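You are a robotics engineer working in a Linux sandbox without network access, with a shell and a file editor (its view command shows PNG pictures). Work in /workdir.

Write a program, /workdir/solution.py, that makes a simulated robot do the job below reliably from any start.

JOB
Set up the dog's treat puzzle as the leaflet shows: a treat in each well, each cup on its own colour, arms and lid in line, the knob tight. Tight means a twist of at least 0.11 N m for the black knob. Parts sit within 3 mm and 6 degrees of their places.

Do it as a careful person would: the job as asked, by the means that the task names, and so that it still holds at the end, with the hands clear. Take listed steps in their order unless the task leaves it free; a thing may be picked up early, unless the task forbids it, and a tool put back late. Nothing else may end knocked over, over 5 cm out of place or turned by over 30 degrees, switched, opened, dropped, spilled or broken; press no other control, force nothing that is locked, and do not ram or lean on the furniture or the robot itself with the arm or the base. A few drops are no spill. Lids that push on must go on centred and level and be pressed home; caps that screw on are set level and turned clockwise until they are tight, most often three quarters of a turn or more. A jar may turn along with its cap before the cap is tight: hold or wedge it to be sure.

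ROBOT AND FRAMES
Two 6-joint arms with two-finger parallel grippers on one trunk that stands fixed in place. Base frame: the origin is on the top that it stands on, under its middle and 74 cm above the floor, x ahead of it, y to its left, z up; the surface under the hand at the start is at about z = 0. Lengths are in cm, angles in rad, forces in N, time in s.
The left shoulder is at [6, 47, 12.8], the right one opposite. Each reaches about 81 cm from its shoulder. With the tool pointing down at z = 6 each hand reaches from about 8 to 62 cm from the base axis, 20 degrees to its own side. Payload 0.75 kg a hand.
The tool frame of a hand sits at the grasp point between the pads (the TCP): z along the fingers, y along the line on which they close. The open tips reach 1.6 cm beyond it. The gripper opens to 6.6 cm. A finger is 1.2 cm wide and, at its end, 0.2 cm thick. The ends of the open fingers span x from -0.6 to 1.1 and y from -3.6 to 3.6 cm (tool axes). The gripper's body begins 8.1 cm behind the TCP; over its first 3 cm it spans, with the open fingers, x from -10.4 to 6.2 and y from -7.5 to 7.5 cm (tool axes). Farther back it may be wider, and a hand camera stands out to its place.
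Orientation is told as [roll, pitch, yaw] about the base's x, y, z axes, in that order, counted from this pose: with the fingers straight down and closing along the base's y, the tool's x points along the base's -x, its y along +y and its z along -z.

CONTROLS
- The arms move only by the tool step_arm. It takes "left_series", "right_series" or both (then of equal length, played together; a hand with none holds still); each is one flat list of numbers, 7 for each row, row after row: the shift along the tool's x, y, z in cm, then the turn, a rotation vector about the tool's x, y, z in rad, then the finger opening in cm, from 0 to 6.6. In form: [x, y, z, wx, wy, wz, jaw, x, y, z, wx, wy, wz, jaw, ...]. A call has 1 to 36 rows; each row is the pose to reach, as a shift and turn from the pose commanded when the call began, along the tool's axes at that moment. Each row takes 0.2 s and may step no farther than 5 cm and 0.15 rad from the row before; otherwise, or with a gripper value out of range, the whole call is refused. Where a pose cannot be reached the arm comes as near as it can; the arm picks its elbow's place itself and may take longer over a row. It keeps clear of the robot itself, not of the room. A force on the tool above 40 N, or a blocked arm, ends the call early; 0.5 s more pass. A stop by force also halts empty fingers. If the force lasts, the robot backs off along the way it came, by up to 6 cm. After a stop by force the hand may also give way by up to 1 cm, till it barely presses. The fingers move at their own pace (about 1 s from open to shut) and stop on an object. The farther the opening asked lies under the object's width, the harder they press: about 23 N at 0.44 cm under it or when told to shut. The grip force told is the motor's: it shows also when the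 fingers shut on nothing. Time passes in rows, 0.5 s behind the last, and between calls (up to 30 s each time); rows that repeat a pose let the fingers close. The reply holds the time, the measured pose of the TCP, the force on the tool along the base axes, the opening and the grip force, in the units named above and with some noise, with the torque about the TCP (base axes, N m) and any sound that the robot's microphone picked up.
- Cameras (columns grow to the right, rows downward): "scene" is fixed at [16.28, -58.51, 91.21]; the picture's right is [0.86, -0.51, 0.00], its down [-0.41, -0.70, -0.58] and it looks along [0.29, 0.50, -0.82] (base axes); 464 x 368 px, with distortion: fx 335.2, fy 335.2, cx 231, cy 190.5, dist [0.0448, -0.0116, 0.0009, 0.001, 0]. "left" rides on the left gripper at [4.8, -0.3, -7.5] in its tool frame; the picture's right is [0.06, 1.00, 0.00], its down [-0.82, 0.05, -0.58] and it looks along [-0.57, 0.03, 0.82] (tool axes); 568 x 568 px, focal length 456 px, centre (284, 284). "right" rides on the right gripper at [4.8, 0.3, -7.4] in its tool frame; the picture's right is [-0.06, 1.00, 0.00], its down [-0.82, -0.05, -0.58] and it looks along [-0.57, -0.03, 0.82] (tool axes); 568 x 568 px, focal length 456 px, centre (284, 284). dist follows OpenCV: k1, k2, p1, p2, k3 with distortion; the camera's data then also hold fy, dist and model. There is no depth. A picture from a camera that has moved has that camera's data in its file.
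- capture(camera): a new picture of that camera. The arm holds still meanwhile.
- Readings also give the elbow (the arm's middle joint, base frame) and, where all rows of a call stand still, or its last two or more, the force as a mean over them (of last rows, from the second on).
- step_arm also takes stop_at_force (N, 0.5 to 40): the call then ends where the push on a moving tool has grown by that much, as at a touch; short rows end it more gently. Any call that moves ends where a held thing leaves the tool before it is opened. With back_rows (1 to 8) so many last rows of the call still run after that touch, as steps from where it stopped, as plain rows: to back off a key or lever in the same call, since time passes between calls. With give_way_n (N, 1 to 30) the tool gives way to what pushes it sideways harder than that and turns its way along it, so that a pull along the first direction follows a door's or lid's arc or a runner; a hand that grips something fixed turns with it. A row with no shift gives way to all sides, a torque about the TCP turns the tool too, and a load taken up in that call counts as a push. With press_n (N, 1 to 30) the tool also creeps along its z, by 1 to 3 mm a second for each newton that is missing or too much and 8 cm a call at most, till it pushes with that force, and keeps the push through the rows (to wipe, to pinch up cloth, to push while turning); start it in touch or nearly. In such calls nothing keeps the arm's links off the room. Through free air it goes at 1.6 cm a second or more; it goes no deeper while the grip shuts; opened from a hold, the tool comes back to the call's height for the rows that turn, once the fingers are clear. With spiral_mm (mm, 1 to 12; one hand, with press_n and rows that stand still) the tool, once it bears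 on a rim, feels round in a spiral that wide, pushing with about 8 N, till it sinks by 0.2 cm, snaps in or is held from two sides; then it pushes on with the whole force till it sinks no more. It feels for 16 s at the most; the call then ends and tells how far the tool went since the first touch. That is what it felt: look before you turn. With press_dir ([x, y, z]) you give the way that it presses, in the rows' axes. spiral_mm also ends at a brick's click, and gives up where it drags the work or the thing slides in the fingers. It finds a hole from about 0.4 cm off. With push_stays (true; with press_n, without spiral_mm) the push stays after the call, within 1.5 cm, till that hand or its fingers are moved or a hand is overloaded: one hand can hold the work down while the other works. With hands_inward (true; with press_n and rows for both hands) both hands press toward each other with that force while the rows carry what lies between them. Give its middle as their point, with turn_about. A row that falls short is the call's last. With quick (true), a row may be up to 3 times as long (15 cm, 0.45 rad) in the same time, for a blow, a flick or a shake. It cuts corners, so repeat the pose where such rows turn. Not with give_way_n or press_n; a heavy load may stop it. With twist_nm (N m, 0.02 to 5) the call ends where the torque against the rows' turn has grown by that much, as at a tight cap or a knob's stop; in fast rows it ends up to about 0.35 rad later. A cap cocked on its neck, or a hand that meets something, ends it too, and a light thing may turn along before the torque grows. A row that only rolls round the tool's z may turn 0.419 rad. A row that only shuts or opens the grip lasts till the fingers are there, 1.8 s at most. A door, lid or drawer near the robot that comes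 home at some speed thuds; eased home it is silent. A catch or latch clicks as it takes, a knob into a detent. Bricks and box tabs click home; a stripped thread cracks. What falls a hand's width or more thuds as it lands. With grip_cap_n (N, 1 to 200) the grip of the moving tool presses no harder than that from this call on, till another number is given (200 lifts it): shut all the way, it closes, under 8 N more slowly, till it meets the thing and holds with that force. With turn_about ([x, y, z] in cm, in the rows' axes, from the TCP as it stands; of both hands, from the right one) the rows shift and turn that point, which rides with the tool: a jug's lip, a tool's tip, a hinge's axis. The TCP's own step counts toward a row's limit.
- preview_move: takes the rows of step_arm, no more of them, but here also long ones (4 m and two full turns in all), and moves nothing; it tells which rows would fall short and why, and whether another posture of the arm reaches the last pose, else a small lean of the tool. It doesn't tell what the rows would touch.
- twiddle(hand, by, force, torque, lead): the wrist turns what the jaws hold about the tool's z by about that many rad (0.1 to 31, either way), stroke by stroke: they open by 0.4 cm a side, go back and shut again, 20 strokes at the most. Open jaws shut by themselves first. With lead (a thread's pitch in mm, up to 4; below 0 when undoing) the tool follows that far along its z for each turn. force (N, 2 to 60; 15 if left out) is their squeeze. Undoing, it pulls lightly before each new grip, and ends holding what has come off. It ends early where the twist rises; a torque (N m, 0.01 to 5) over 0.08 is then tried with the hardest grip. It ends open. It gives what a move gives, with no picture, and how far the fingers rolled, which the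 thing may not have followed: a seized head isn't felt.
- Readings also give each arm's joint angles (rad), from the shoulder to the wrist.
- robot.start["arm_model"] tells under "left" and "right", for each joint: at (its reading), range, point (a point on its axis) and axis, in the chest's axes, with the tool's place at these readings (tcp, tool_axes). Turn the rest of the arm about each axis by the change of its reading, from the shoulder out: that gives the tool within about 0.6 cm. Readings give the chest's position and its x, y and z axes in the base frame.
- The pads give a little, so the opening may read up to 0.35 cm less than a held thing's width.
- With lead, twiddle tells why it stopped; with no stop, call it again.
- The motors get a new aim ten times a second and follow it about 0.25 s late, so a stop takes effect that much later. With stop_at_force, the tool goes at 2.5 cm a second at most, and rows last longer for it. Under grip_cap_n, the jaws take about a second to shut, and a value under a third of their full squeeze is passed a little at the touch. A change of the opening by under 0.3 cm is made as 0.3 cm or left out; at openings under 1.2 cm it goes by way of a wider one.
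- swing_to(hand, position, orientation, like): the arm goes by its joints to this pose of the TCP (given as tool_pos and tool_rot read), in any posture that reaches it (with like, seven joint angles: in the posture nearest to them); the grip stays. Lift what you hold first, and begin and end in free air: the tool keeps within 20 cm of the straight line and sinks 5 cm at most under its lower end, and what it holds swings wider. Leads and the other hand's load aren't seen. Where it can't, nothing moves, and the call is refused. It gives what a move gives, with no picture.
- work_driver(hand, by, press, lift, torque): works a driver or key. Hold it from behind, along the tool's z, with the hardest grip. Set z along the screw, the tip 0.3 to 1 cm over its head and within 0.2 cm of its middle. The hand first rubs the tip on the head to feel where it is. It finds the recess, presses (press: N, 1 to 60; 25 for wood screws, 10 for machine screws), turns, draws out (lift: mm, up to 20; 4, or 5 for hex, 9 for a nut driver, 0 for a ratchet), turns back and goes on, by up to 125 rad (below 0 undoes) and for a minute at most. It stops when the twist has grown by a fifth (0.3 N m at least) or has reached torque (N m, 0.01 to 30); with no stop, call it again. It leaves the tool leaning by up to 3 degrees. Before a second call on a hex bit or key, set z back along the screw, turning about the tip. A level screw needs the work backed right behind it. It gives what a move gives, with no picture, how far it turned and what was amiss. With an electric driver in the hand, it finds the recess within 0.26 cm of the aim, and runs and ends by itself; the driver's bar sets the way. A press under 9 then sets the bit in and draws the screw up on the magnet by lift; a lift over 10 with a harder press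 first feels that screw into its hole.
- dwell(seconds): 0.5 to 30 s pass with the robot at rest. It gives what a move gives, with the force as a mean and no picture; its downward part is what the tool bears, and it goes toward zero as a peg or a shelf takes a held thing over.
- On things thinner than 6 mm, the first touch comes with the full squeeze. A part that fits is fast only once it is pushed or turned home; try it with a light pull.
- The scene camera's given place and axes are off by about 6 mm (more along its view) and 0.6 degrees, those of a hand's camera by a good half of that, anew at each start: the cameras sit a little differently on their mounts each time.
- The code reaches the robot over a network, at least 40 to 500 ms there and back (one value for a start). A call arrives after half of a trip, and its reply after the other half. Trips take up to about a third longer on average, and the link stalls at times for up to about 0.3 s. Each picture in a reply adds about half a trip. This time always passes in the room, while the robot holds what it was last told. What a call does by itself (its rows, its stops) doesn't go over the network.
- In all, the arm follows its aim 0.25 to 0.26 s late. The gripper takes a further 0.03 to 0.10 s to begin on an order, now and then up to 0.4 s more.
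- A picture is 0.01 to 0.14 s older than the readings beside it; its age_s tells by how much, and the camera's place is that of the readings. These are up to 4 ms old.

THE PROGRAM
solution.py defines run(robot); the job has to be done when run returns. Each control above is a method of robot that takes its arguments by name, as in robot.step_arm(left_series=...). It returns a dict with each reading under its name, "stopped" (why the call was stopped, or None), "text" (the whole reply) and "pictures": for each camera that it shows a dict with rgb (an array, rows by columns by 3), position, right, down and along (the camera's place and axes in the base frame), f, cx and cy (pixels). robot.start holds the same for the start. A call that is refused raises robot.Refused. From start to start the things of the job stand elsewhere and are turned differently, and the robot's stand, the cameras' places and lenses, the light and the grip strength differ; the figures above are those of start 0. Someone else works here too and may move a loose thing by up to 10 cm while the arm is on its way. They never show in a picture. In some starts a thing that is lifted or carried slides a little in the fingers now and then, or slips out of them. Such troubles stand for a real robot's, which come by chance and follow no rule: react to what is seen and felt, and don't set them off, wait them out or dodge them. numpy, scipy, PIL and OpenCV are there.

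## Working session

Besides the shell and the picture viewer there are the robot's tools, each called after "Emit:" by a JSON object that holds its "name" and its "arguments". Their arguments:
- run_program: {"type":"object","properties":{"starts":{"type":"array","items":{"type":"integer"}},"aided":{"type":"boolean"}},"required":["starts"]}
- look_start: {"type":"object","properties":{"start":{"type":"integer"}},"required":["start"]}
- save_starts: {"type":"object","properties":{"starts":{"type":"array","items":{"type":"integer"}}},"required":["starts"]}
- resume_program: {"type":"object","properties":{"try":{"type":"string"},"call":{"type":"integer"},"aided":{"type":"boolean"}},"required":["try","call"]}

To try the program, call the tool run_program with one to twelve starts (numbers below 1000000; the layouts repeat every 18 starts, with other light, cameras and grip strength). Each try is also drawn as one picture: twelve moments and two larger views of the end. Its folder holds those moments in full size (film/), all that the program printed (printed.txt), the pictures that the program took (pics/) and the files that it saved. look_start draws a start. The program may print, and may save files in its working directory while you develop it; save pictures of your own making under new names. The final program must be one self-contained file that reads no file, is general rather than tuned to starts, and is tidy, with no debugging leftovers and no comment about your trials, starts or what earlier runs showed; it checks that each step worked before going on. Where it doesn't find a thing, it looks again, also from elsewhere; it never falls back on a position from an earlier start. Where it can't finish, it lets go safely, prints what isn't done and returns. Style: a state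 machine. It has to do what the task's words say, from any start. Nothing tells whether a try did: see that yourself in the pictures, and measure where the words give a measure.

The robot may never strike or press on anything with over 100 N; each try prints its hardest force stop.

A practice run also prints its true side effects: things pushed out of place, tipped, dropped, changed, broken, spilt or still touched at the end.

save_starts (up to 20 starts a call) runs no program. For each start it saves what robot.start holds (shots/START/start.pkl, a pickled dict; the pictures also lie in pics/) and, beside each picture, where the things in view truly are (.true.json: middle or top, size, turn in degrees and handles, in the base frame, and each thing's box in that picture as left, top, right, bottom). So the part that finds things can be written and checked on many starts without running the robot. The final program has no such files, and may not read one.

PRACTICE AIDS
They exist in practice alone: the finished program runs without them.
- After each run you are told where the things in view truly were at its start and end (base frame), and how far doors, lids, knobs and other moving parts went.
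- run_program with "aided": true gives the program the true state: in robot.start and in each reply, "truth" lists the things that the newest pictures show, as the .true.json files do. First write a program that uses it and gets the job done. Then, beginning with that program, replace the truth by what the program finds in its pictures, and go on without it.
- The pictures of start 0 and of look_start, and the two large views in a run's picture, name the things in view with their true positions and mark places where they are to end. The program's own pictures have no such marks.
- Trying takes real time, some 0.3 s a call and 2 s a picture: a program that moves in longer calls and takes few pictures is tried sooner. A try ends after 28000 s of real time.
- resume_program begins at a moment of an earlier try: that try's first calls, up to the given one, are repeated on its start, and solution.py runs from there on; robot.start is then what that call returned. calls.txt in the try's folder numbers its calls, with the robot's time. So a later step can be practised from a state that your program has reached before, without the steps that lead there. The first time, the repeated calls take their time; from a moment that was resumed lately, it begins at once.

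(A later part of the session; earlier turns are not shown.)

```bash
cd /workdir && cat src/d_arm.py src/e_hand.py
```

```text
# ---------------------------------------------------------------- the arms

class Arm:
    """Kinematics of one arm, in the frame of its own readings."""

    LEAST_BEND = 0.24

    def __init__(self, start, name):
        model = start["arm_model"][name]
        points = np.array(model["point"])
        upper = points[3] - points[1]
        self.shoulder = points[1] + start["chest position"]
        self.upper, self.fore, self.hand = norm(upper), norm(points[5] - points[3]), norm(model["tcp"] - points[5])
        self.bend = np.arctan2(np.cross(UP, upper) @ model["axis"][1], upper[2]) - model["at"][1]
        self.limits = np.array(model["range"])[[0, 1, 3, 4, 5, 6]]
        self.limits[4, 0] = 0.15                    # a straight wrist may flip over
        self.side = np.sign(self.shoulder[1])

    def forward(self, q):
        swivel = rz(q[0])
        fore = swivel @ ry(q[1] + q[2])
        tool = fore @ rz(q[3]) @ ry(q[4]) @ rz(q[5])
        upper = swivel @ ry(q[1] + self.bend)
        return self.shoulder + self.upper * upper[:, 2] + self.fore * fore[:, 2] + self.hand * tool[:, 2], tool

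    def inverse(self, pose):
        wrist = pose[0] - self.hand * pose[1][:, 2] - self.shoulder
        cosine = (wrist @ wrist - self.upper ** 2 - self.fore ** 2) / (2 * self.upper * self.fore)
        elbow = np.arccos(np.clip(cosine, -1.0, 1.0))
        swivel = np.arctan2(wrist[1], wrist[0])
        lift = (np.arctan2(norm(wrist[:2]), wrist[2]) - self.bend
                - np.arctan2(self.fore * np.sin(elbow), self.upper + self.fore * np.cos(elbow)))
        w = (rz(swivel) @ ry(lift + elbow + self.bend)).T @ pose[1]
        return np.array([swivel, lift, elbow + self.bend, np.arctan2(w[1, 2], w[0, 2]),
                         np.arccos(np.clip(w[2, 2], -1.0, 1.0)), np.arctan2(w[2, 1], -w[2, 0])])

    def margin(self, q):
        """How far the joints are from their limits and the elbow from being stretched."""
        elbow = 0.4 * (q[2] - self.bend - self.LEAST_BEND)
        return min((q - self.limits[:, 0]).min(), (self.limits[:, 1] - q).min(), elbow)

    def loads(self, q):
        """Levers of the weight about shoulder and elbow, as shares of the longest."""
        fore, hand = np.sin(q[1] + q[2]), np.sin(q[1] + q[2] + q[4])
        return np.array([0.55 * np.sin(q[1] + self.bend) + 0.35 * fore + 0.1 * hand, 0.8 * fore + 0.2 * hand])

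    def crowds_foot(self, tool):
        """The robot keeps a low gripper off the arm's foot; only the camera's side may come close."""
        body = tool[0] - 7.0 * tool[1][:, 2]
        is_narrow = abs(wrap(heading(tool[1]) - self.azimuth(body))) < 0.15 and tool[1][2, 0] > -0.01
        return norm((body - self.shoulder)[:2]) < (15.5 if is_narrow else 18.3)

    def azimuth(self, point):
        return np.arctan2(point[1] - self.shoulder[1], point[0] - self.shoulder[0])

    def to_polar(self, pose):
        """Azimuth and radius about the shoulder, height, heading from the azimuth, and lean."""
        azimuth, yaw = self.azimuth(pose[0]), heading(pose[1])
        return np.r_[azimuth, norm((pose[0] - self.shoulder)[:2]), pose[0][2], wrap(yaw - azimuth),
                     rlog(rz(-yaw) @ pose[1] @ DOWN)]

    def from_polar(self, v):
        position = np.r_[self.shoulder[:2] + v[1] * np.array([np.cos(v[0]), np.sin(v[0])]), v[2]]
        return position, rz(v[0] + v[3]) @ rexp(v[4:]) @ DOWN

    def outlook(self, azimuth, radius, z, tilt):
        return self.from_polar(np.r_[azimuth, radius, z, 0.0, 0.0, -tilt, 0.0])

    def within_reach(self, pose, spare=0.0):
        """The pose, drawn in towards the shoulder as far as the arm's length demands."""
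        wrist = pose[0] - self.hand * pose[1][:, 2] - self.shoulder
        longest = (self.upper + self.fore) * np.cos(self.LEAST_BEND / 2) - spare
        excess = norm(wrist[:2]) - np.sqrt(max(longest ** 2 - wrist[2] ** 2, 100.0))
        return pose[0] - max(excess, 0.0) * np.r_[wrist[:2], 0.0] / norm(wrist[:2]), pose[1]

    def path(self, waypoints, step=3.0):
        """Poses that swing round the shoulder through the waypoints and slow down at the end."""
        corners = [self.to_polar(pose) for pose in waypoints]
        points = corners[:1]
        for a, b in zip(corners, corners[1:]):
            d = b - a
            rows = max(norm([d[0] * max(a[1], b[1]), d[1], d[2]]) / step, (abs(d[0] + d[3]) + norm(d[4:])) / 0.09)
            points += list(np.linspace(a, b, int(np.ceil(rows - 1e-3)) + 1)[1:])
        points = points + corners[-1:] if len(points) == 1 else points
        points.insert(-1, 0.3 * points[-2] + 0.7 * points[-1])
        return [self.within_reach(self.from_polar(v)) for v in points[1:]]


class Friction:
    """Kalman filter over how far an arm's joints trail their command.

    Per joint: the middle of its dead band, and the band's width as a share of the usual.
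    """

    SLIP = np.array([2.0, 3.0, 3.0, 2.5, 2.5, 2.5]) / 1000
    SPREAD = np.array([4.0, 12.0, 8.0, 4.0, 5.0, 4.0]) / 1000

    def __init__(self, arm):
        self.arm = arm
        self.state = np.r_[np.zeros(6), np.ones(6)]
        self.cov = np.diag(np.r_[self.SPREAD, [0.3] * 6] ** 2)

    def usual(self, q):
        """Middle and half width of the dead bands; both grow with the arm's reach."""
        radius = norm((self.arm.forward(q)[0] - self.arm.shoulder)[:2])
        middle = [0.0, np.interp(radius, [25, 60], [-1.0, -28.0]), 0.0, 0.0, 0.0, 0.0]
        band = [4.5, np.interp(radius, [25, 52], [7.0, 12.0]), 7.5, 3.0, 3.5, 4.5]
        return np.array(middle) / 1000, np.array(band) / 1000

    def lag(self, q, way):
        middle, band = self.usual(q)
        return middle + self.state[:6] + way * band * self.state[6:]

    def reset(self):
        self.state[:6], self.cov[:6], self.cov[:, :6] = 0.0, 0.0, 0.0
        self.cov[:6, :6] = np.diag(2 * self.SPREAD) ** 2

    def learn(self, start, q, aim, way):
        """Takes in a move from start to q, which drove the joints the given ways towards aim."""
        self.cov[:6, :6] += np.diag(self.SPREAD ** 2 * (0.01 + norm(q - start) ** 2))
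        surprise = aim - q - self.lag(q, way)
        driven = (way != 0) & ((way * (q - start) > 0.002) | (way * surprise > 0))
        stretch = 0.04 / (self.arm.upper * np.sin(max(q[2] - self.arm.bend, 0.2) / 2))
        play = stretch * np.array([0.0, -0.5, 1.0, 0.0, -0.5, 0.0])
        noise = (np.diag(self.SLIP ** 2) + np.outer(play, play))[np.ix_(driven, driven)]
        slope = np.c_[np.eye(6), np.diag(way * self.usual(q)[1])][driven]
        gain = self.cov @ slope.T @ np.linalg.inv(slope @ self.cov @ slope.T + noise)
        self.state += gain @ surprise[driven]
        self.state[6:] = np.clip(self.state[6:], 0.3, 2.5)
        self.cov -= gain @ slope @ self.cov


class Calibration:
    """Kalman filter over the errors of both arms and the pose of the board.

    Per arm: six joint offsets, two sags, the shift of its foot, and shift and turn of its camera.
    """

    SPREAD = np.r_[0.02, 0.012, 0.012, 0.05, 0.025, 0.05, 0.01, 0.01, 0.3, 0.3, 0.2, [0.04] * 3, [0.006] * 3]
    VIEW_NOISE = np.diag(np.square([0.04] * 3 + [0.002] * 3))
    BOARD_DRIFT = (0.05, 0.05, 0.002)
    SIZE = len(SPREAD)

    def __init__(self):
        self.state = np.zeros(2 * self.SIZE + 3)
        self.cov = np.diag(np.square(np.r_[self.SPREAD, self.SPREAD, 1.0, 1.0, 1.0]))
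        self.board_has_moved = False

    def of(self, index, state=None):
        return (self.state if state is None else state)[index * self.SIZE:(index + 1) * self.SIZE]

    @property
    def board(self):
        x, y, yaw = self.state[-3:]
        return upright(x, y, 0.0, yaw)

    def update(self, hand, view, fit, known):
        """Takes in a fit of the board, made about the view's tool point; False if it makes no sense."""
        pivot, camera = view.tool[0], view.camera
        weight = fit.information @ np.linalg.inv(np.eye(6) + self.VIEW_NOISE @ fit.information)

        def miss(state):
            x, y, yaw = state[-3:]
            expected = compose(camera, compose(invert(hand.poses(view.reading, state)[1]), upright(x, y, 0.0, yaw)))
            change = compose(fit.pose, invert(expected))
            return np.r_[apply(change, pivot) - pivot, rlog(change[1])]

        for has_moved in (False, True)[not known:]:
            prior, cov = self.state.copy(), self.cov.copy()
            if has_moved:
                prior[-3:] = *fit.pose[0][:2], heading(fit.pose[1])
            cov[-3:, -3:] += np.diag(np.square([5.0, 5.0, 0.3] if has_moved else self.BOARD_DRIFT))
            state, firmness = prior, np.linalg.inv(cov)
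            for _ in range(2):
                residual = miss(state)
                slope = np.column_stack([(residual - miss(state + 1e-4 * e)) / 1e-4 for e in np.eye(len(state))])
                cov = np.linalg.inv(firmness + slope.T @ weight @ slope)
                state = prior + cov @ slope.T @ weight @ (residual + slope @ (state - prior))
            residual = miss(state)
            strain = residual @ weight @ residual + (state - prior) @ firmness @ (state - prior)
            if strain < 50:
                self.board_has_moved |= known and has_moved
                self.state, self.cov = state, (cov + cov.T) / 2
                view.tool, view.camera = hand.poses(view.reading)
                return True
        return False


# ---------------------------------------------------------------- a hand

class Setback(Exception):
    """Something went wrong that another try may mend."""


class Hand:
    """An arm with its gripper and camera, moved by calibrated poses."""

    STICKY = np.array([2.0, 2.0, 2.0, 1.8, 1.8, 5.0]) / 1000    # smaller joint steps are left out
    LEAN = 0.02
    SLIPS = [(0.0, -0.25, 0.0), (0.0, -0.6, 0.0), (0.0, 0.35, 0.0), (0.6, 0.0, 0.0), (-0.6, 0.0, 0.0)]    # x, z, pitch
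    SWINGS = list(product([0.0], (0.0, -0.4, -1.0, -1.5), (0.0, 0.15, -0.15, 0.35, -0.35)))   # of the larger parts

    def __init__(self, robot, index, name, calibration):
        self.robot, self.index, self.name, self.calibration = robot, index, name, calibration
        self.arm = Arm(robot.start, name)
        self.friction = Friction(self.arm)
        self.note(robot.start)
        self.mount = compose(invert(self.reading), self.camera_of(robot.start["pictures"][name]))
        self.mount_error = np.zeros(6)
        self.gains = np.ones(3)
        self.jaw, self.load = FULL_OPENING, None
        self.forget_command()

    # what the readings mean

    @staticmethod
    def camera_of(picture):
        u, _, v = np.linalg.svd(np.c_[picture["right"], picture["down"], picture["along"]])
        return np.array(picture["position"], float), u @ v

    def note(self, reply):
        axes = Rotation.from_euler("xyz", reply[self.name + "_tool_rot"]).as_matrix() @ DOWN
        self.reading = np.array(reply[self.name + "_tool_pos"], float), axes
        self.opening = reply[self.name + "_opening"]
        self.twist = -axes[:, 2] @ reply[self.name + "_moment"] / max(abs(axes[2, 2]), 0.5)

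    @property
    def joints(self):
        return self.arm.inverse(self.reading)

    @property
    def tool(self):
        return self.tool_at(self.joints)

    def offsets(self, q, errors):
        return errors[:6] + np.r_[0.0, errors[6:8] * self.arm.loads(q), 0.0, 0.0, 0.0]

    def tool_at(self, q, state=None):
        errors = self.calibration.of(self.index, state)
        position, axes = self.arm.forward(q + self.offsets(q, errors))
        return position + errors[8:11], axes

    def joints_for(self, pose):
        errors = self.calibration.of(self.index)
        q = self.arm.inverse((pose[0] - errors[8:11], pose[1]))
        return q - self.offsets(q, errors)

    def poses(self, reading, state=None):
        """The poses of tool and camera that belong to a reading."""
        twist = self.mount_error + self.calibration.of(self.index, state)[11:]
        tool = self.tool_at(self.arm.inverse(reading), state)
        return tool, compose(tool, (self.mount[0] + twist[:3], rexp(twist[3:]) @ self.mount[1]))

    def margin(self, pose):
        return self.arm.margin(self.joints_for(pose))

    # the camera

    def snap(self):
        return dict(self.robot.capture(camera=self.name)["pictures"][self.name], reading=self.reading)

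    def view(self, picture):
        view = View(picture, self.gains, picture["reading"], *self.poses(picture["reading"]))
        view.hide_fingers(self.opening)
        return view

    def look(self):
        """A new view, in which the load is measured and then counts as hidden."""
        view = self.view(self.snap())
        if self.load:
            self.measure_load(view)
            view.cover(apply(compose(view.tool, self.load.pose), self.load.shape.hull), 4, view.hidden)
        return view

    def fits_round(self, shape):
        return -0.55 < self.opening - 2 * shape.half_width < 0.3

    def measure_load(self, view):
        """Finds how the load sits, also if it has slid or swung in the fingers."""
        shape, pose = self.load.shape, compose(view.tool, self.load.pose)
        if not self.fits_round(shape):
            raise Setback(f"the {self.load.name} has slipped out")
        pads = apply(view.tool, [shape.pad, 0.0, TIP[2] - shape.bite / 2])
        model = replace(shape, colour=None, outline=None) if shape.is_round else shape
        turns = [0.003, 0.003, 0.003] if shape.is_round else [0.01, 0.05, 0.02]

        def attempt(spread, x=0.0, z=0.0, pitch=0.0):
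            turn = rexp(pitch * pose[1][:, 1])
            guess = pads + turn @ (pose[0] - pads) + pose[1] @ [x, 0.0, z], turn @ pose[1]
            return fit_shape(view, model, guess, spread, 14, pose[1], pads)

        best = attempt([0.3, 0.07, 0.08] + turns)
        score = best.match - 0.2 * (norm(best.twist[:3]) > 0.15)
        guesses = [([0.1, 0.07, 0.25] + turns, slip) for slip in self.SLIPS]
        guesses += [([0.2, 0.07, 0.25, 0.03, 0.05, 0.02], swing) for swing in self.SWINGS if shape.half_width > 2.0]
        for spread, guess in guesses:
            if score > 0.8:
                break
            fit = attempt(spread, *guess)
            if fit.match > score + 0.1:
                best, score = fit, fit.match
        if best.match > 0.55:
            self.load.pose = compose(invert(view.tool), best.pose)
        return best

    def learn_camera(self, pictures):
        """Takes white balance and the camera's true place from pictures of the table with open fingers."""
        self.gains = table_gains(pictures)
        twists = [fit_mount(View(picture, self.gains, None, None, self.mount), self.opening) for picture in pictures]
        twists = [twist for twist in twists if twist is not None]
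        if twists:
            self.mount_error = np.median(twists, axis=0)
        return bool(twists)

    # moving

    def forget_command(self):
        self.friction.reset()
        self.command = self.arm.forward(self.joints + self.friction.lag(self.joints, 0.0))

    def row(self, pose):
        shift, turn = compose(invert(self.command), pose)
        return [float(value) for value in (*shift, *rlog(turn), self.jaw)]

    def send(self, commands, **options):
        rows = [np.array(self.row(pose)) for pose in commands]
        parts = 1 + int(max(norm(rows[0][:3]) / 4.5, norm(rows[0][3:6]) / 0.14))
        rows[:0] = [rows[0] * ([k / parts] * 6 + [1.0]) for k in range(1, parts)]
        reply = self.robot.step_arm(**{self.name + "_series": np.concatenate(rows).tolist()}, **options)
        self.note(reply)
        self.command = commands[-1]
        if reply["stopped"] or "out of reach" in reply["text"]:
            self.forget_command()
        if reply["stopped"]:
            raise Setback(f"the {self.name} hand was stopped: {reply['stopped']}")

    def follow(self, targets, touching=False):
        """Plays joint targets, leading each joint that has to move by its friction."""
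        start, way, commands = self.joints, np.zeros(6), []
        last, aim = start.copy(), self.arm.inverse(self.command)
        for q in targets:
            moves = np.abs(q - last) > np.where(way * (q - last) > 0, 0.0, self.STICKY)
            way[moves], last[moves] = np.sign(q - last)[moves], q[moves]
            aim = np.where(way != 0, last + self.friction.lag(q, way), aim)
            commands.append(self.arm.forward(aim))
        self.send(commands)
        if not touching:
            self.friction.learn(start, self.joints, aim, way)
            if np.abs(self.friction.state[:6]).max() > 0.05:
                self.forget_command()

    def travel(self, path, touching=False):
        for i in range(0, len(path), 24):
            self.follow([self.joints_for(pose) for pose in path[i:i + 24]], touching)

    def roll(self, angle):
        """Turns the last joint alone."""
        calls = int(np.ceil(abs(angle) / 3.0))
        for _ in range(calls):
            turns = np.linspace(0.0, angle / calls, 2 + int(abs(angle) / calls / 0.3))[1:]
            self.follow(self.joints + np.outer(turns, np.eye(6)[5]), touching=True)

    def slide(self, pose, step=1.5):
        self.travel(self.arm.path([self.tool, pose], step))

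    def miss(self, pose, point):
        return apply(pose, point) - apply(self.tool, point)

    def nudge(self, pose, point, height=0.0, touching=False):
        """A short move that brings a point of the tool to where it is at a pose.

        The big joints move in jerks, so they stay where the wrist can make up for them.
        """
        start, q, goal = self.joints, self.joints_for(pose), apply(pose, point)

        def error(joints):
            tool = self.tool_at(joints)
            return np.r_[(goal - apply(tool, point))[:2], wrap(heading(pose[1]) - heading(tool[1]))]

        for stay in ([0, 1, 2], [1, 2], [0], []):
            end = q.copy()
            end[stay] = start[stay]
            slope = np.column_stack([(error(end) - error(end + 1e-4 * e)) / 1e-4 for e in np.eye(6)[3:]])
            end[3:] += np.linalg.solve(slope.T @ slope + 1e-3 * np.eye(3), slope.T @ error(end))
            tool = self.tool_at(end)
            is_level = 1 not in stay or abs(goal - apply(tool, point))[2] < height
            if is_level and norm(rlog(pose[1].T @ tool[1])) < self.LEAN:
                break
        step = end - start
        rows = min(24, 1 + int(max(norm(pose[0] - self.tool[0]) / 0.5, np.abs(step).max() / 0.06)))
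        run_up = end - np.sign(step) * (np.abs(step) > self.STICKY) * [0.0, 0.0, 0.0, 0.012, 0.012, 0.0]
        small = 1 in stay and np.abs(step).max() < 0.01
        self.follow([run_up, run_up, end] if small else np.linspace(start, end, rows + 1)[1:], touching)

    def settle(self, pose, point, tolerance, height):
        """Nudges until a point of the tool is where it would be at the pose, asking less as it takes longer."""
        misses = []
        for ease in (0.0, 0.0, 0.01, 0.02, 0.03, 0.05, 0.07, 0.1, 0.12, 0.12):
            miss, turn = self.miss(pose, point), norm(rlog(pose[1].T @ self.tool[1]))
            if norm(miss[:2]) < tolerance + ease and abs(miss[2]) < height + 1.5 * ease and turn < 0.03 + ease / 4:
                return
            misses.append(norm(miss))
            if len(misses) > 2 and min(misses[-2:]) > 0.8 or len(misses) == 10:
                break
            self.nudge(pose, point, height)
        raise Setback(f"the {self.name} hand doesn't come to rest where it should")

    def feel_for_hole(self):
        """Presses the load down lightly and moves it in a small spiral until it sinks."""
        down = [float(value) for value in -self.command[1][2]]
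        series = {self.name + "_series": self.row(self.command) * 3}
        self.note(self.robot.step_arm(**series, press_n=4, spiral_mm=3, press_dir=down))
        self.forget_command()

    def shut(self, squeeze):
        self.jaw = 0.0
        self.send([self.command] * 2, grip_cap_n=squeeze)

    def open(self, opening):
        self.jaw = opening
        for _ in range(4):
            self.send([self.command] * 2)
            if self.opening > opening - 0.35:
                return
        raise Setback(f"the {self.name} fingers don't open")

    def let_go(self):
        if self.jaw == 0.0:
            self.open(min(self.opening + 1.5, FULL_OPENING))
        self.load = None

    def pause(self):
        self.send([self.command] * 3)

    def feel_twist(self):
        """The torque about the vertical that works against a clockwise turn."""
        self.pause()
        return self.twist

    def can_reach(self, pose):
        """Asks the robot, which also keeps clear of its own body."""
        row = self.row(self.arm.forward(self.joints_for(pose)))
        return "every row is in reach" in self.robot.preview_move(**{self.name + "_series": row})
```

```bash
cd /workdir && cat src/f_scene.py src/g_rig.py
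```

```text
# ---------------------------------------------------------------- the scene

@dataclass(eq=False)
class Part:
    name: str
    pose: tuple         # in the base frame while loose, in the tool's while held, in the board's once placed
    shape: Shape


class Scene:
    """What is known of the table and of the things on it."""

    CELLS = np.stack(np.meshgrid(np.arange(8.0, 86.0), np.arange(-75.0, 76.0), [0.0], indexing="ij"), -1)[:, :, 0]
    ROBOT = np.vstack([circle(radius, z, x, y, 24) for x, y, radius, top in
                       ((0, 0, 5, 40), (4, 47, 7, 14), (4, -47, 7, 14)) for z in range(2, top, 3)])

    def __init__(self, calibration):
        self.calibration = calibration
        self.loose, self.placed = [], {}
        self.bare, self.tray = np.zeros((2, *self.CELLS.shape[:2]), bool)
        self.walls = self.ROBOT

    @property
    def board(self):
        return self.calibration.board

    def on_board(self, but=None):
        return [(POST, self.board)] + [(part.shape, compose(self.board, part.pose))
                                       for part in self.placed.values() if part is not but]

    def lying(self, but=None):
        return [(part.shape, part.pose) for part in self.loose if part is not but]

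    def obstacles(self, but=None):
        things = [(BOARD, self.board)] + self.on_board(but) + self.lying(but)
        return np.vstack([self.walls] + [apply(pose, shape.top) for shape, pose in things])

    @staticmethod
    def hidden(view, things, margin=3):
        mask = view.hidden.copy()
        for shape, pose in things:
            body = apply(pose, shape.hull)
            if ((body - view.camera[0]) @ view.camera[1][:, 2]).max() > 1.0:
                view.cover(body, margin, mask)
        return mask

    def seat(self, step):
        x, y, z = step.seat
        if step.carrier in self.placed:
            carrier = self.placed[step.carrier].pose
            x, y = carrier[0][:2] + rz(wrap(heading(carrier[1]), np.pi))[:2, :2] @ [x, y]
        return compose(self.board, upright(x, y, z))

    def turns(self):
        """How the arms and the lid on the post are turned against the board, from the lowest up."""
        return {step: wrap(heading(part.pose[1]), np.pi)
                for step, part in self.placed.items() if not part.shape.is_round}

    def turn_layer(self, layer, yaw):
        """Notes the turn of an arm or the lid on the post; treats ride along."""
        turn = np.zeros(3), rz(wrap(yaw - heading(self.placed[layer].pose[1]), np.pi))
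        for step, part in self.placed.items():
            if layer in (step, step.carrier):
                part.pose = compose(turn, part.pose)

    def clutter(self, view, shape, z, but=None):
        """Mask of what may hide a part that stands at a height, or be taken for it."""
        things = [(other, pose) for other, pose in self.on_board(but) if pose[0][2] + other.height > z + 0.5]
        mask = self.hidden(view, things, 2)
        if shape.colour in SPOTS:
            view.cover(apply(self.board, circle(SPOT_RADIUS, BOARD_TOP, *SPOTS[shape.colour])), 2, mask)
        return mask

    def sight(self, view, name):
        """Fits of the loose parts of a kind that a picture shows on the table or in the tray."""
        hidden = self.hidden(view, [(BOARD, self.board)] + self.on_board(), 1)
        shape = SHAPES[name]
        for fit in find_parts(view, name, TRAY_TOP * (name == "treat"), hidden):
            table = share_around(view, "table", shape, fit.pose, hidden)
            if name == "treat":
                if share_around(view, "orange", shape, fit.pose, hidden) < 0.4:
                    yield fit
            elif table > 0.45:
                yield fit

    def sight_strays(self, view, name):
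        """Fits of the loose parts of a kind, however they may have fallen on the table or on something flat."""
        layers = [(shape, pose) for shape, pose in self.on_board() if not shape.is_round]
        supports = [(BOARD, self.board)] + layers[-1:] + [
            (part.shape, upright(*part.pose[0][:2], 0.0, heading(part.pose[1])))
            for part in self.loose if part.name != name and not SHAPES[part.name].is_round]

        def ground(point):
            return max([0.2] + [pose[0][2] + shape.height for shape, pose in supports
                                if part_gap(point[None] + 20 * UP, shape, pose) < 0.0])

        for z in {0.2} | {pose[0][2] + shape.height for shape, pose in supports}:
            hidden = self.clutter(view, SHAPES[name], z)
            for fit in find_parts(view, name, z, hidden, has_fallen=True):
                is_known = any(norm(there[0] - fit.pose[0]) < 2.2 for _, there in self.on_board())
                is_near = norm(fit.pose[0] - view.camera[0]) < 50
                is_glossy = fit.shape.is_tipped and fit.shape.holes         # the floor of a cup on its head
                is_distinct = standout(view, fit, hidden) > (0.35 if is_glossy else 0.6)
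                if is_near and is_distinct and ground(fit.pose[0]) == z and not is_known:
                    yield fit
        if SHAPES[name].colour in SPOTS:
            yield from self.sight_perched(view, SHAPES[name])

    def sight_perched(self, view, cup):
        """Fits of a cup that has come down on its own colour, from which only the shading sets it off."""
        plain, (x, y) = replace(cup, colour=None), SPOTS[cup.colour]
        hidden = self.clutter(view, plain, RING_TOP)
        for dx, dy in product(np.linspace(-3.5, 3.5, 11), repeat=2):
            guess = compose(self.board, upright(x + dx, y + dy, RING_TOP))
            if share_of(view, cup.colour, apply(guess, cup.top * [0.8, 0.8, 1.0]), hidden) > 0.9:
                fit = fit_resting(view, plain, guess, 0.5, hidden, may_lean=True)
                is_filled = share_within(view, cup.colour, cup, fit.pose, hidden) > 0.92
                if is_filled and fit.seen > 0.65 and fit.match > 0.8 and fit.pose[0][2] > BOARD_TOP - 0.1:
                    yield fit

    def sightings(self, view, names, strays=False):
        """The loose parts in a picture, each with how well it is seen."""
        return [(fit.match * fit.seen / norm(fit.pose[0] - view.camera[0]), Part(name, fit.pose, fit.shape))
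                for name in names for fit in (self.sight_strays if strays else self.sight)(view, name)]

    def adopt(self, sightings):
        """Of several sightings of one part the best counts; False if there is none."""
        found = []
        for _, part in sorted(sightings, key=lambda sighting: -sighting[0]):
            same = [other for other in found if other.name == part.name
                    and (part.name != "treat" or norm(other.pose[0] - part.pose[0]) < 2.2)]
            is_in_the_open = norm((self.walls - part.pose[0])[:, :2], axis=1).min() > 2.0
            if not same and is_in_the_open and -2.0 < part.pose[0][0] < 76.0:
                found.append(part)
        names = {part.name for part in found}
        self.loose = [part for part in self.loose if part.name not in names] + found
        return bool(found)

    def distance_to(self, points):
        gaps = self.CELLS[:, :, None, :2] - np.asarray(points)[:, :2]
        return norm(gaps, axis=-1).min(-1, initial=99.0)

    def is_in_tray(self, part):
        return self.distance_to([part.pose[0]])[self.tray].min(initial=99.0) < 1.0

    def map_table(self, views):
        """Notes where the table is bare, where the tray is, and what stands in the way."""
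        treats = np.array([part.pose[0] for part in self.loose if part.name == "treat"]).reshape(-1, 3)
        is_among_others = (norm(treats[:, None] - treats, axis=-1) < 8.0).sum(1) > 2
        self.tray = self.tray | (self.distance_to(treats[is_among_others]) < 6.5)
        shown, bare, pale = np.zeros((3, *self.bare.shape))
        for view in views:
            uv, near = view.project(self.CELLS), norm(self.CELLS - view.camera[0], axis=-1) < 75
            seen = near & view.shows(uv, self.hidden(view, [(BOARD, self.board)] + self.on_board() + self.lying()))
            shown += seen
            bare += seen * (sample(view.masks["table"], uv) > 0.5)
            pale += seen * (sample(view.masks["pale"] + view.masks["wood"], uv) > 0.5)
        self.bare = (bare > 0.5 * shown) & ~self.tray
        plain = ndimage.binary_opening(self.bare, np.ones((3, 3)))
        is_beyond_edge = (np.cumsum(plain, axis=1) == 0) | (np.cumsum(plain[:, ::-1], axis=1)[:, ::-1] == 0)
        shown[is_beyond_edge & (np.abs(self.CELLS[..., 1]) > 50)] = 0
        covered = (bare < 0.3 * shown) & ~self.tray
        covered &= ndimage.uniform_filter(1.0 * (covered & (pale > 0)), 5) > 0.3
        covered = ndimage.binary_closing(covered, np.ones((5, 5)))
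        self.raise_walls(ndimage.binary_opening(covered, np.ones((4, 4))), shown == 0)

    def raise_walls(self, blocked, unseen):
        """What hides the table rises from its near side: leaning back if it is broad, else upright like the tin."""
        depth = np.zeros(blocked.shape)
        for i in range(1, len(depth)):
            depth[i] = np.where(blocked[i], depth[i - 1] + 1, depth[i - 1] * unseen[i])
        taken = depth > 0
        is_broad = ndimage.binary_dilation(ndimage.binary_opening(taken, np.ones((1, 20))), np.ones((11, 1)))
        cells, height = self.CELLS[taken], np.clip(2.0 + 3.0 * depth, 14.0 * ~is_broad, 32.0)[taken]
        shell = ~ndimage.binary_erosion(taken)[taken]
        columns = [cells[shell & (height > z)] + z * UP for z in range(1, 32, 3)]
        self.walls = np.vstack([self.ROBOT, (cells + height[:, None] * UP)[height < 32]] + columns)

    def room(self, but):
        """For each cell, how far the bare table reaches round it."""
        free = self.bare.copy()
        for shape, pose in [(BOARD, self.board)] + self.lying(but):
            free &= self.distance_to(apply(pose, shape.top)) > 1.2
        return ndimage.distance_transform_edt(np.pad(free, 1))[1:-1, 1:-1]


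# ---------------------------------------------------------------- planning

TILTS = (0.0, 0.12, 0.24, 0.36, 0.48, 0.6, 0.7, 0.8, -0.15, -0.3, -0.45, -0.6)
RIGHTING_TILTS = (-0.3, -0.45, -0.6)                # a tipped part is taken at one of these,
RIGHTED_TILT = 0.87                                 # and set down at this
TRAVEL_HEIGHT = 18.0
LOAD_HEIGHTS = (5.0, 8.0, 11.0, 14.5)               # of a carried part's underside


@dataclass
class Stance:
    """How a hand holds a part, and at which heading; the cost is infinite where it can't."""
    hand: Hand
    tilt: float
    along: float
    yaw: float = 0.0
    cost: float = np.inf

    @property
    def awkwardness(self):
        """What the grip itself costs; the steepest tilts are a last resort."""
        return 2.5 * abs(self.tilt) + 30 * max(0.0, self.tilt - 0.6, -0.3 - self.tilt) + 0.25 * abs(self.along)


def grips(hands, shape):
    return [Stance(hand, tilt, along) for hand in hands for tilt in TILTS
            for along in (0.0, 4.5, -4.5) if abs(along) < shape.half_length]


def jaw_for(shape):
    return min(2 * shape.half_width + 1.3, FULL_OPENING)


def best_stance(grip, shape, pose, lift, obstacles, ruled_out):
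    """The best heading at which a grip holds a part at a pose and can lift it clear."""
    hand, best = grip.hand, replace(grip, cost=np.inf)
    azimuth = hand.arm.azimuth(pose[0])
    yaws = azimuth + np.arange(24) * np.pi / 12 if shape.is_round else heading(pose[1]) + np.array([0.0, np.pi])
    obstacles = obstacles[norm((obstacles - pose[0])[:, :2], axis=1) < 26]
    for yaw in sorted(yaws, key=lambda yaw: abs(wrap(yaw - azimuth))):
        cost = 0.25 * abs(wrap(yaw - azimuth))
        if cost > best.cost:
            break
        tool = grip_pose(shape, pose, yaw, grip.tilt, grip.along)
        margin = min(hand.margin(tool), hand.margin(raised(tool, lift)))
        if margin < 0.025 or hand.arm.crowds_foot(tool) or any(
                name == hand.name and norm(tool[0] - other[0]) < 2 and norm(rlog(tool[1].T @ other[1])) < 0.1
                for name, other in ruled_out):
            continue
        gap = gripper_gap(obstacles, tool, jaw_for(shape))
        cost += 6 * max(0.0, 0.2 - margin) + 0.5 * max(0.0, 2.2 - gap) ** 2
        if shape.is_tipped:
            is_backward = not shape.is_round and np.cos(yaw - heading(pose[1])) < 0.0
            cost += 3.0 + abs(grip.tilt) if grip.tilt not in RIGHTING_TILTS else 6.0 * is_backward + grip.tilt + 0.6
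        if gap > 0.3 and cost < best.cost:
            best = replace(grip, yaw=yaw, cost=cost)
    return best


def best_move(picks, puts):
    """The cheapest pair of stances with the same grip: its cost and the first of the two."""
    moves = [(pick.cost + put.cost + pick.awkwardness, pick) for pick, put in zip(picks, puts)]
    return min(moves, key=lambda move: move[0])


def least_cost(stances):
    return min(stance.cost + stance.awkwardness for stance in stances)


def easiest(stances):
    return [stance for stance in stances if least_cost([stance]) < least_cost(stances) + 3.0]


def stroke_of(grip, shape, pose, obstacles):
    """The headings from which and to which a grip can turn a part clockwise on the spot."""
    hand, azimuth = grip.hand, grip.hand.arm.azimuth(pose[0])
    obstacles = obstacles[norm((obstacles - pose[0])[:, :2], axis=1) < 26]

    def is_free(yaw):
        tool = grip_pose(shape, pose, yaw, grip.tilt, 0.0)
        return (min(hand.margin(tool), hand.margin(raised(tool, 3.0))) > 0.04 and not hand.arm.crowds_foot(tool)
                and gripper_gap(obstacles, tool, FULL_OPENING) > 1.0)

    return [[azimuth, *takewhile(is_free, azimuth + way * np.arange(0.0, 3.0, 0.1))][-1] for way in (1, -1)]


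def clearance(hand, tool, obstacles):
    """Least distance from obstacles to a hand at a pose and to what it carries."""
    free, load = gripper_gap(obstacles, tool, hand.opening), hand.load
    return min(free, part_gap(obstacles, load.shape, compose(tool, load.pose))) if load else free


def route(hand, goal, obstacles):
    """A path to a pose that passes over the puzzle and, drawn in if need be, round tall things.

    A load is carried no higher than it has to be.
    """
    arm, start = hand.arm, hand.tool
    if norm((goal[0] - start[0])[:2]) < 2.0 and norm(rlog(goal[1].T @ start[1])) < 0.15:
        return arm.path([start, goal])
    heights = np.subtract(LOAD_HEIGHTS, start[1][2] @ hand.load.pose[0]) if hand.load else [TRAVEL_HEIGHT]

    def ends_at(height):
        return [raised(pose, max(0.0, height - pose[0][2])) for pose in (start, goal)]

    wanted, best = min(2.2, *(clearance(hand, pose, obstacles) for pose in ends_at(heights[-1]))) - 0.2, None
    for height, radius in product(heights, (90, 48, 40, 30)):
        ends = ends_at(height)
        inner = [arm.from_polar(np.minimum(arm.to_polar(pose), [9, radius, 99, 9, 9, 9, 9])) for pose in ends]
        way = [ends[0], *inner, ends[1]]
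        least = min(clearance(hand, pose, obstacles) for pose in ends[:1] + arm.path(way))
        if best is None or least > best[0] + 0.1 or least > wanted:
            best = least, way
        if least > wanted:
            break
    return arm.path([start, *best[1], goal])


def viewpoint(hand, point, distance, turn=0.0, tilt=0.0):
    """A pose from which the hand's camera has a point above its fingers."""
    axes = attitude(hand.arm.azimuth(point) + turn, tilt)
    position = point - axes @ (hand.mount[0] + distance * np.array([-0.34, 0.0, 0.94]))
    return hand.arm.within_reach((position, axes), 1.5)


# ---------------------------------------------------------------- both hands at the table

class GiveUp(Exception):
    """The job can't be finished."""


class Rig:
    """Moves one hand at a time and keeps track of the board."""

    SURVEY = (0.45, 0.0, -0.45, -0.9, -1.35)        # azimuths, counted towards the arm's own side
    BOARD_VIEWS = ((30, 0.0, -0.1), (24, 0.9, 0.1), (33, -0.9, -0.15), (22, -0.4, 0.2), (27, 0.45, -0.25),
                   (36, 0.3, 0.0), (36, -0.3, -0.2), (28, 1.4, 0.0))    # distance, turn and tilt
    CLOSE_VIEWS = ((20, 0.0, -0.1), (20, 0.8, 0.0), (20, -0.8, 0.0), (26, 0.0, -0.3))
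    BOARD_DOUBT = (0.5, 0.5, 0.3, 0.01, 0.01, 0.03)

    def __init__(self, robot):
        self.robot = robot
        self.calibration = Calibration()
        self.hands = [Hand(robot, i, name, self.calibration) for i, name in enumerate(("left", "right"))]
        self.scene = Scene(self.calibration)
        self.knows_board = False

    def obstacles(self):
        return self.scene.obstacles() if self.knows_board else self.scene.walls

    def go(self, hand, pose):
        for other in self.hands:
            if other is not hand:
                self.park(other)
        hand.travel(route(hand, pose, self.obstacles()))

    def park(self, hand):
        pose = hand.arm.outlook(0.3 * hand.arm.side, 22, 30, -0.2)
        if norm(pose[0] - hand.tool[0]) > 5:
            hand.travel(route(hand, pose, self.obstacles()))

    def nearest_first(self, point):
        return sorted(self.hands, key=lambda hand: norm(hand.arm.shoulder - point))

    def looks(self, places):
        """Pictures from those of the places (hand, pose) that are safe to go to."""
        for hand, pose in places:
            if hand.margin(pose) > -0.03 and pose[0][2] > 14.5 and clearance(hand, pose, self.obstacles()) > 3:
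                if not hand.load:
                    hand.jaw = FULL_OPENING
                self.go(hand, pose)
                yield hand, hand.look()

    def places_round(self, point, hands):
        return [(hand, viewpoint(hand, point, *view)) for hand in hands for view in self.BOARD_VIEWS]

    def places_close_to(self, point, hands):
        return [(hand, viewpoint(hand, point + 3.0 * UP, *view)) for hand in hands for view in self.CLOSE_VIEWS]

    def places_beside_stack(self, first):
        """Poses from which a camera looks across the layers at their long sides."""
        middle, places = self.scene.board[0] + 5.0 * UP, []
        for hand in sorted(self.hands, key=lambda hand: hand is not first):
            turn = wrap(heading(self.scene.board[1]) + np.pi / 2 - hand.arm.azimuth(middle), np.pi)
            for distance, more, tilt in ((23, 0.0, 0.15), (24, -0.6, 0.2), (27, 0.3, 0.1)):
                places.append((hand, viewpoint(hand, middle, distance, turn + more * np.sign(turn), tilt)))
        return places + self.places_round(middle, self.nearest_first(middle))

    def places_along(self, pose):
        """Poses from which a camera looks at one end of a lying part."""
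        middle, places = pose[0] + 2.0 * UP, []
        for hand in self.nearest_first(middle):
            turn = wrap(heading(pose[1]) - hand.arm.azimuth(middle), np.pi)
            places += [(hand, viewpoint(hand, middle, 25, turn + more, 0.35)) for more in (0.0, 0.5, -0.5, np.pi)]
        return places

    def places_anywhere(self, hands):
        return [(hand, hand.arm.outlook(azimuth * hand.arm.side, radius, z, tilt))
                for radius, z, tilt, shift in ((24, 28, -0.25, 0.0), (38, 28, -0.3, -0.22), (22, 26, -0.55, 0.2))
                for hand in hands for azimuth in np.add(self.SURVEY, shift)]

    def see_board(self, hand, view, spots=None):
        """Fits the board in a picture and learns from it; None if the picture speaks against it.

        Where it is hidden or washed out by glare, the fit holds no information. With a
        list of spots, which it adds to, it also finds a board that lies elsewhere.
        """
        hidden, board, vague = self.scene.hidden(view, self.scene.on_board()), self.scene.board, None

        def attempts():
            if self.knows_board:
                yield board, self.BOARD_DOUBT, 4, 0.75
                yield board, self.BOARD_DOUBT, 14, 0.8
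            if spots is not None:
                spots.extend(board_spots(view, hidden))
                for guess in list(guess_board(spots))[:4]:
                    yield guess, [3, 3, 1.5, 0.1, 0.1, 0.2], 28, 0.8

        for guess, spread, reach, least_match in attempts():
            fit = fit_shape(view, BOARD, guess, spread, reach, pivot=view.tool[0], hidden=hidden)
            if fit.match > (0.92 if vague else least_match) and fit.seen > (0.03 if guess is board else 0.3):
                if self.calibration.update(hand, view, fit, self.knows_board):
                    self.knows_board = True
                    return fit
            if guess is board and (fit.seen < 0.06 or fit.match > 0.45 and reach == 4):
                vague = replace(fit, information=np.zeros((6, 6)))
                if fit.seen < 0.06:
                    break
        return vague

    def find_board(self, hands):
        spots = []
        places = self.places_round(self.scene.board[0], hands) * self.knows_board + self.places_anywhere(hands)
        for hand, view in self.looks(places):
            fit = self.see_board(hand, view, spots)
            if fit and fit.slack(10.0) < 0.05:
                return view
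        raise GiveUp("the board can't be found")
```

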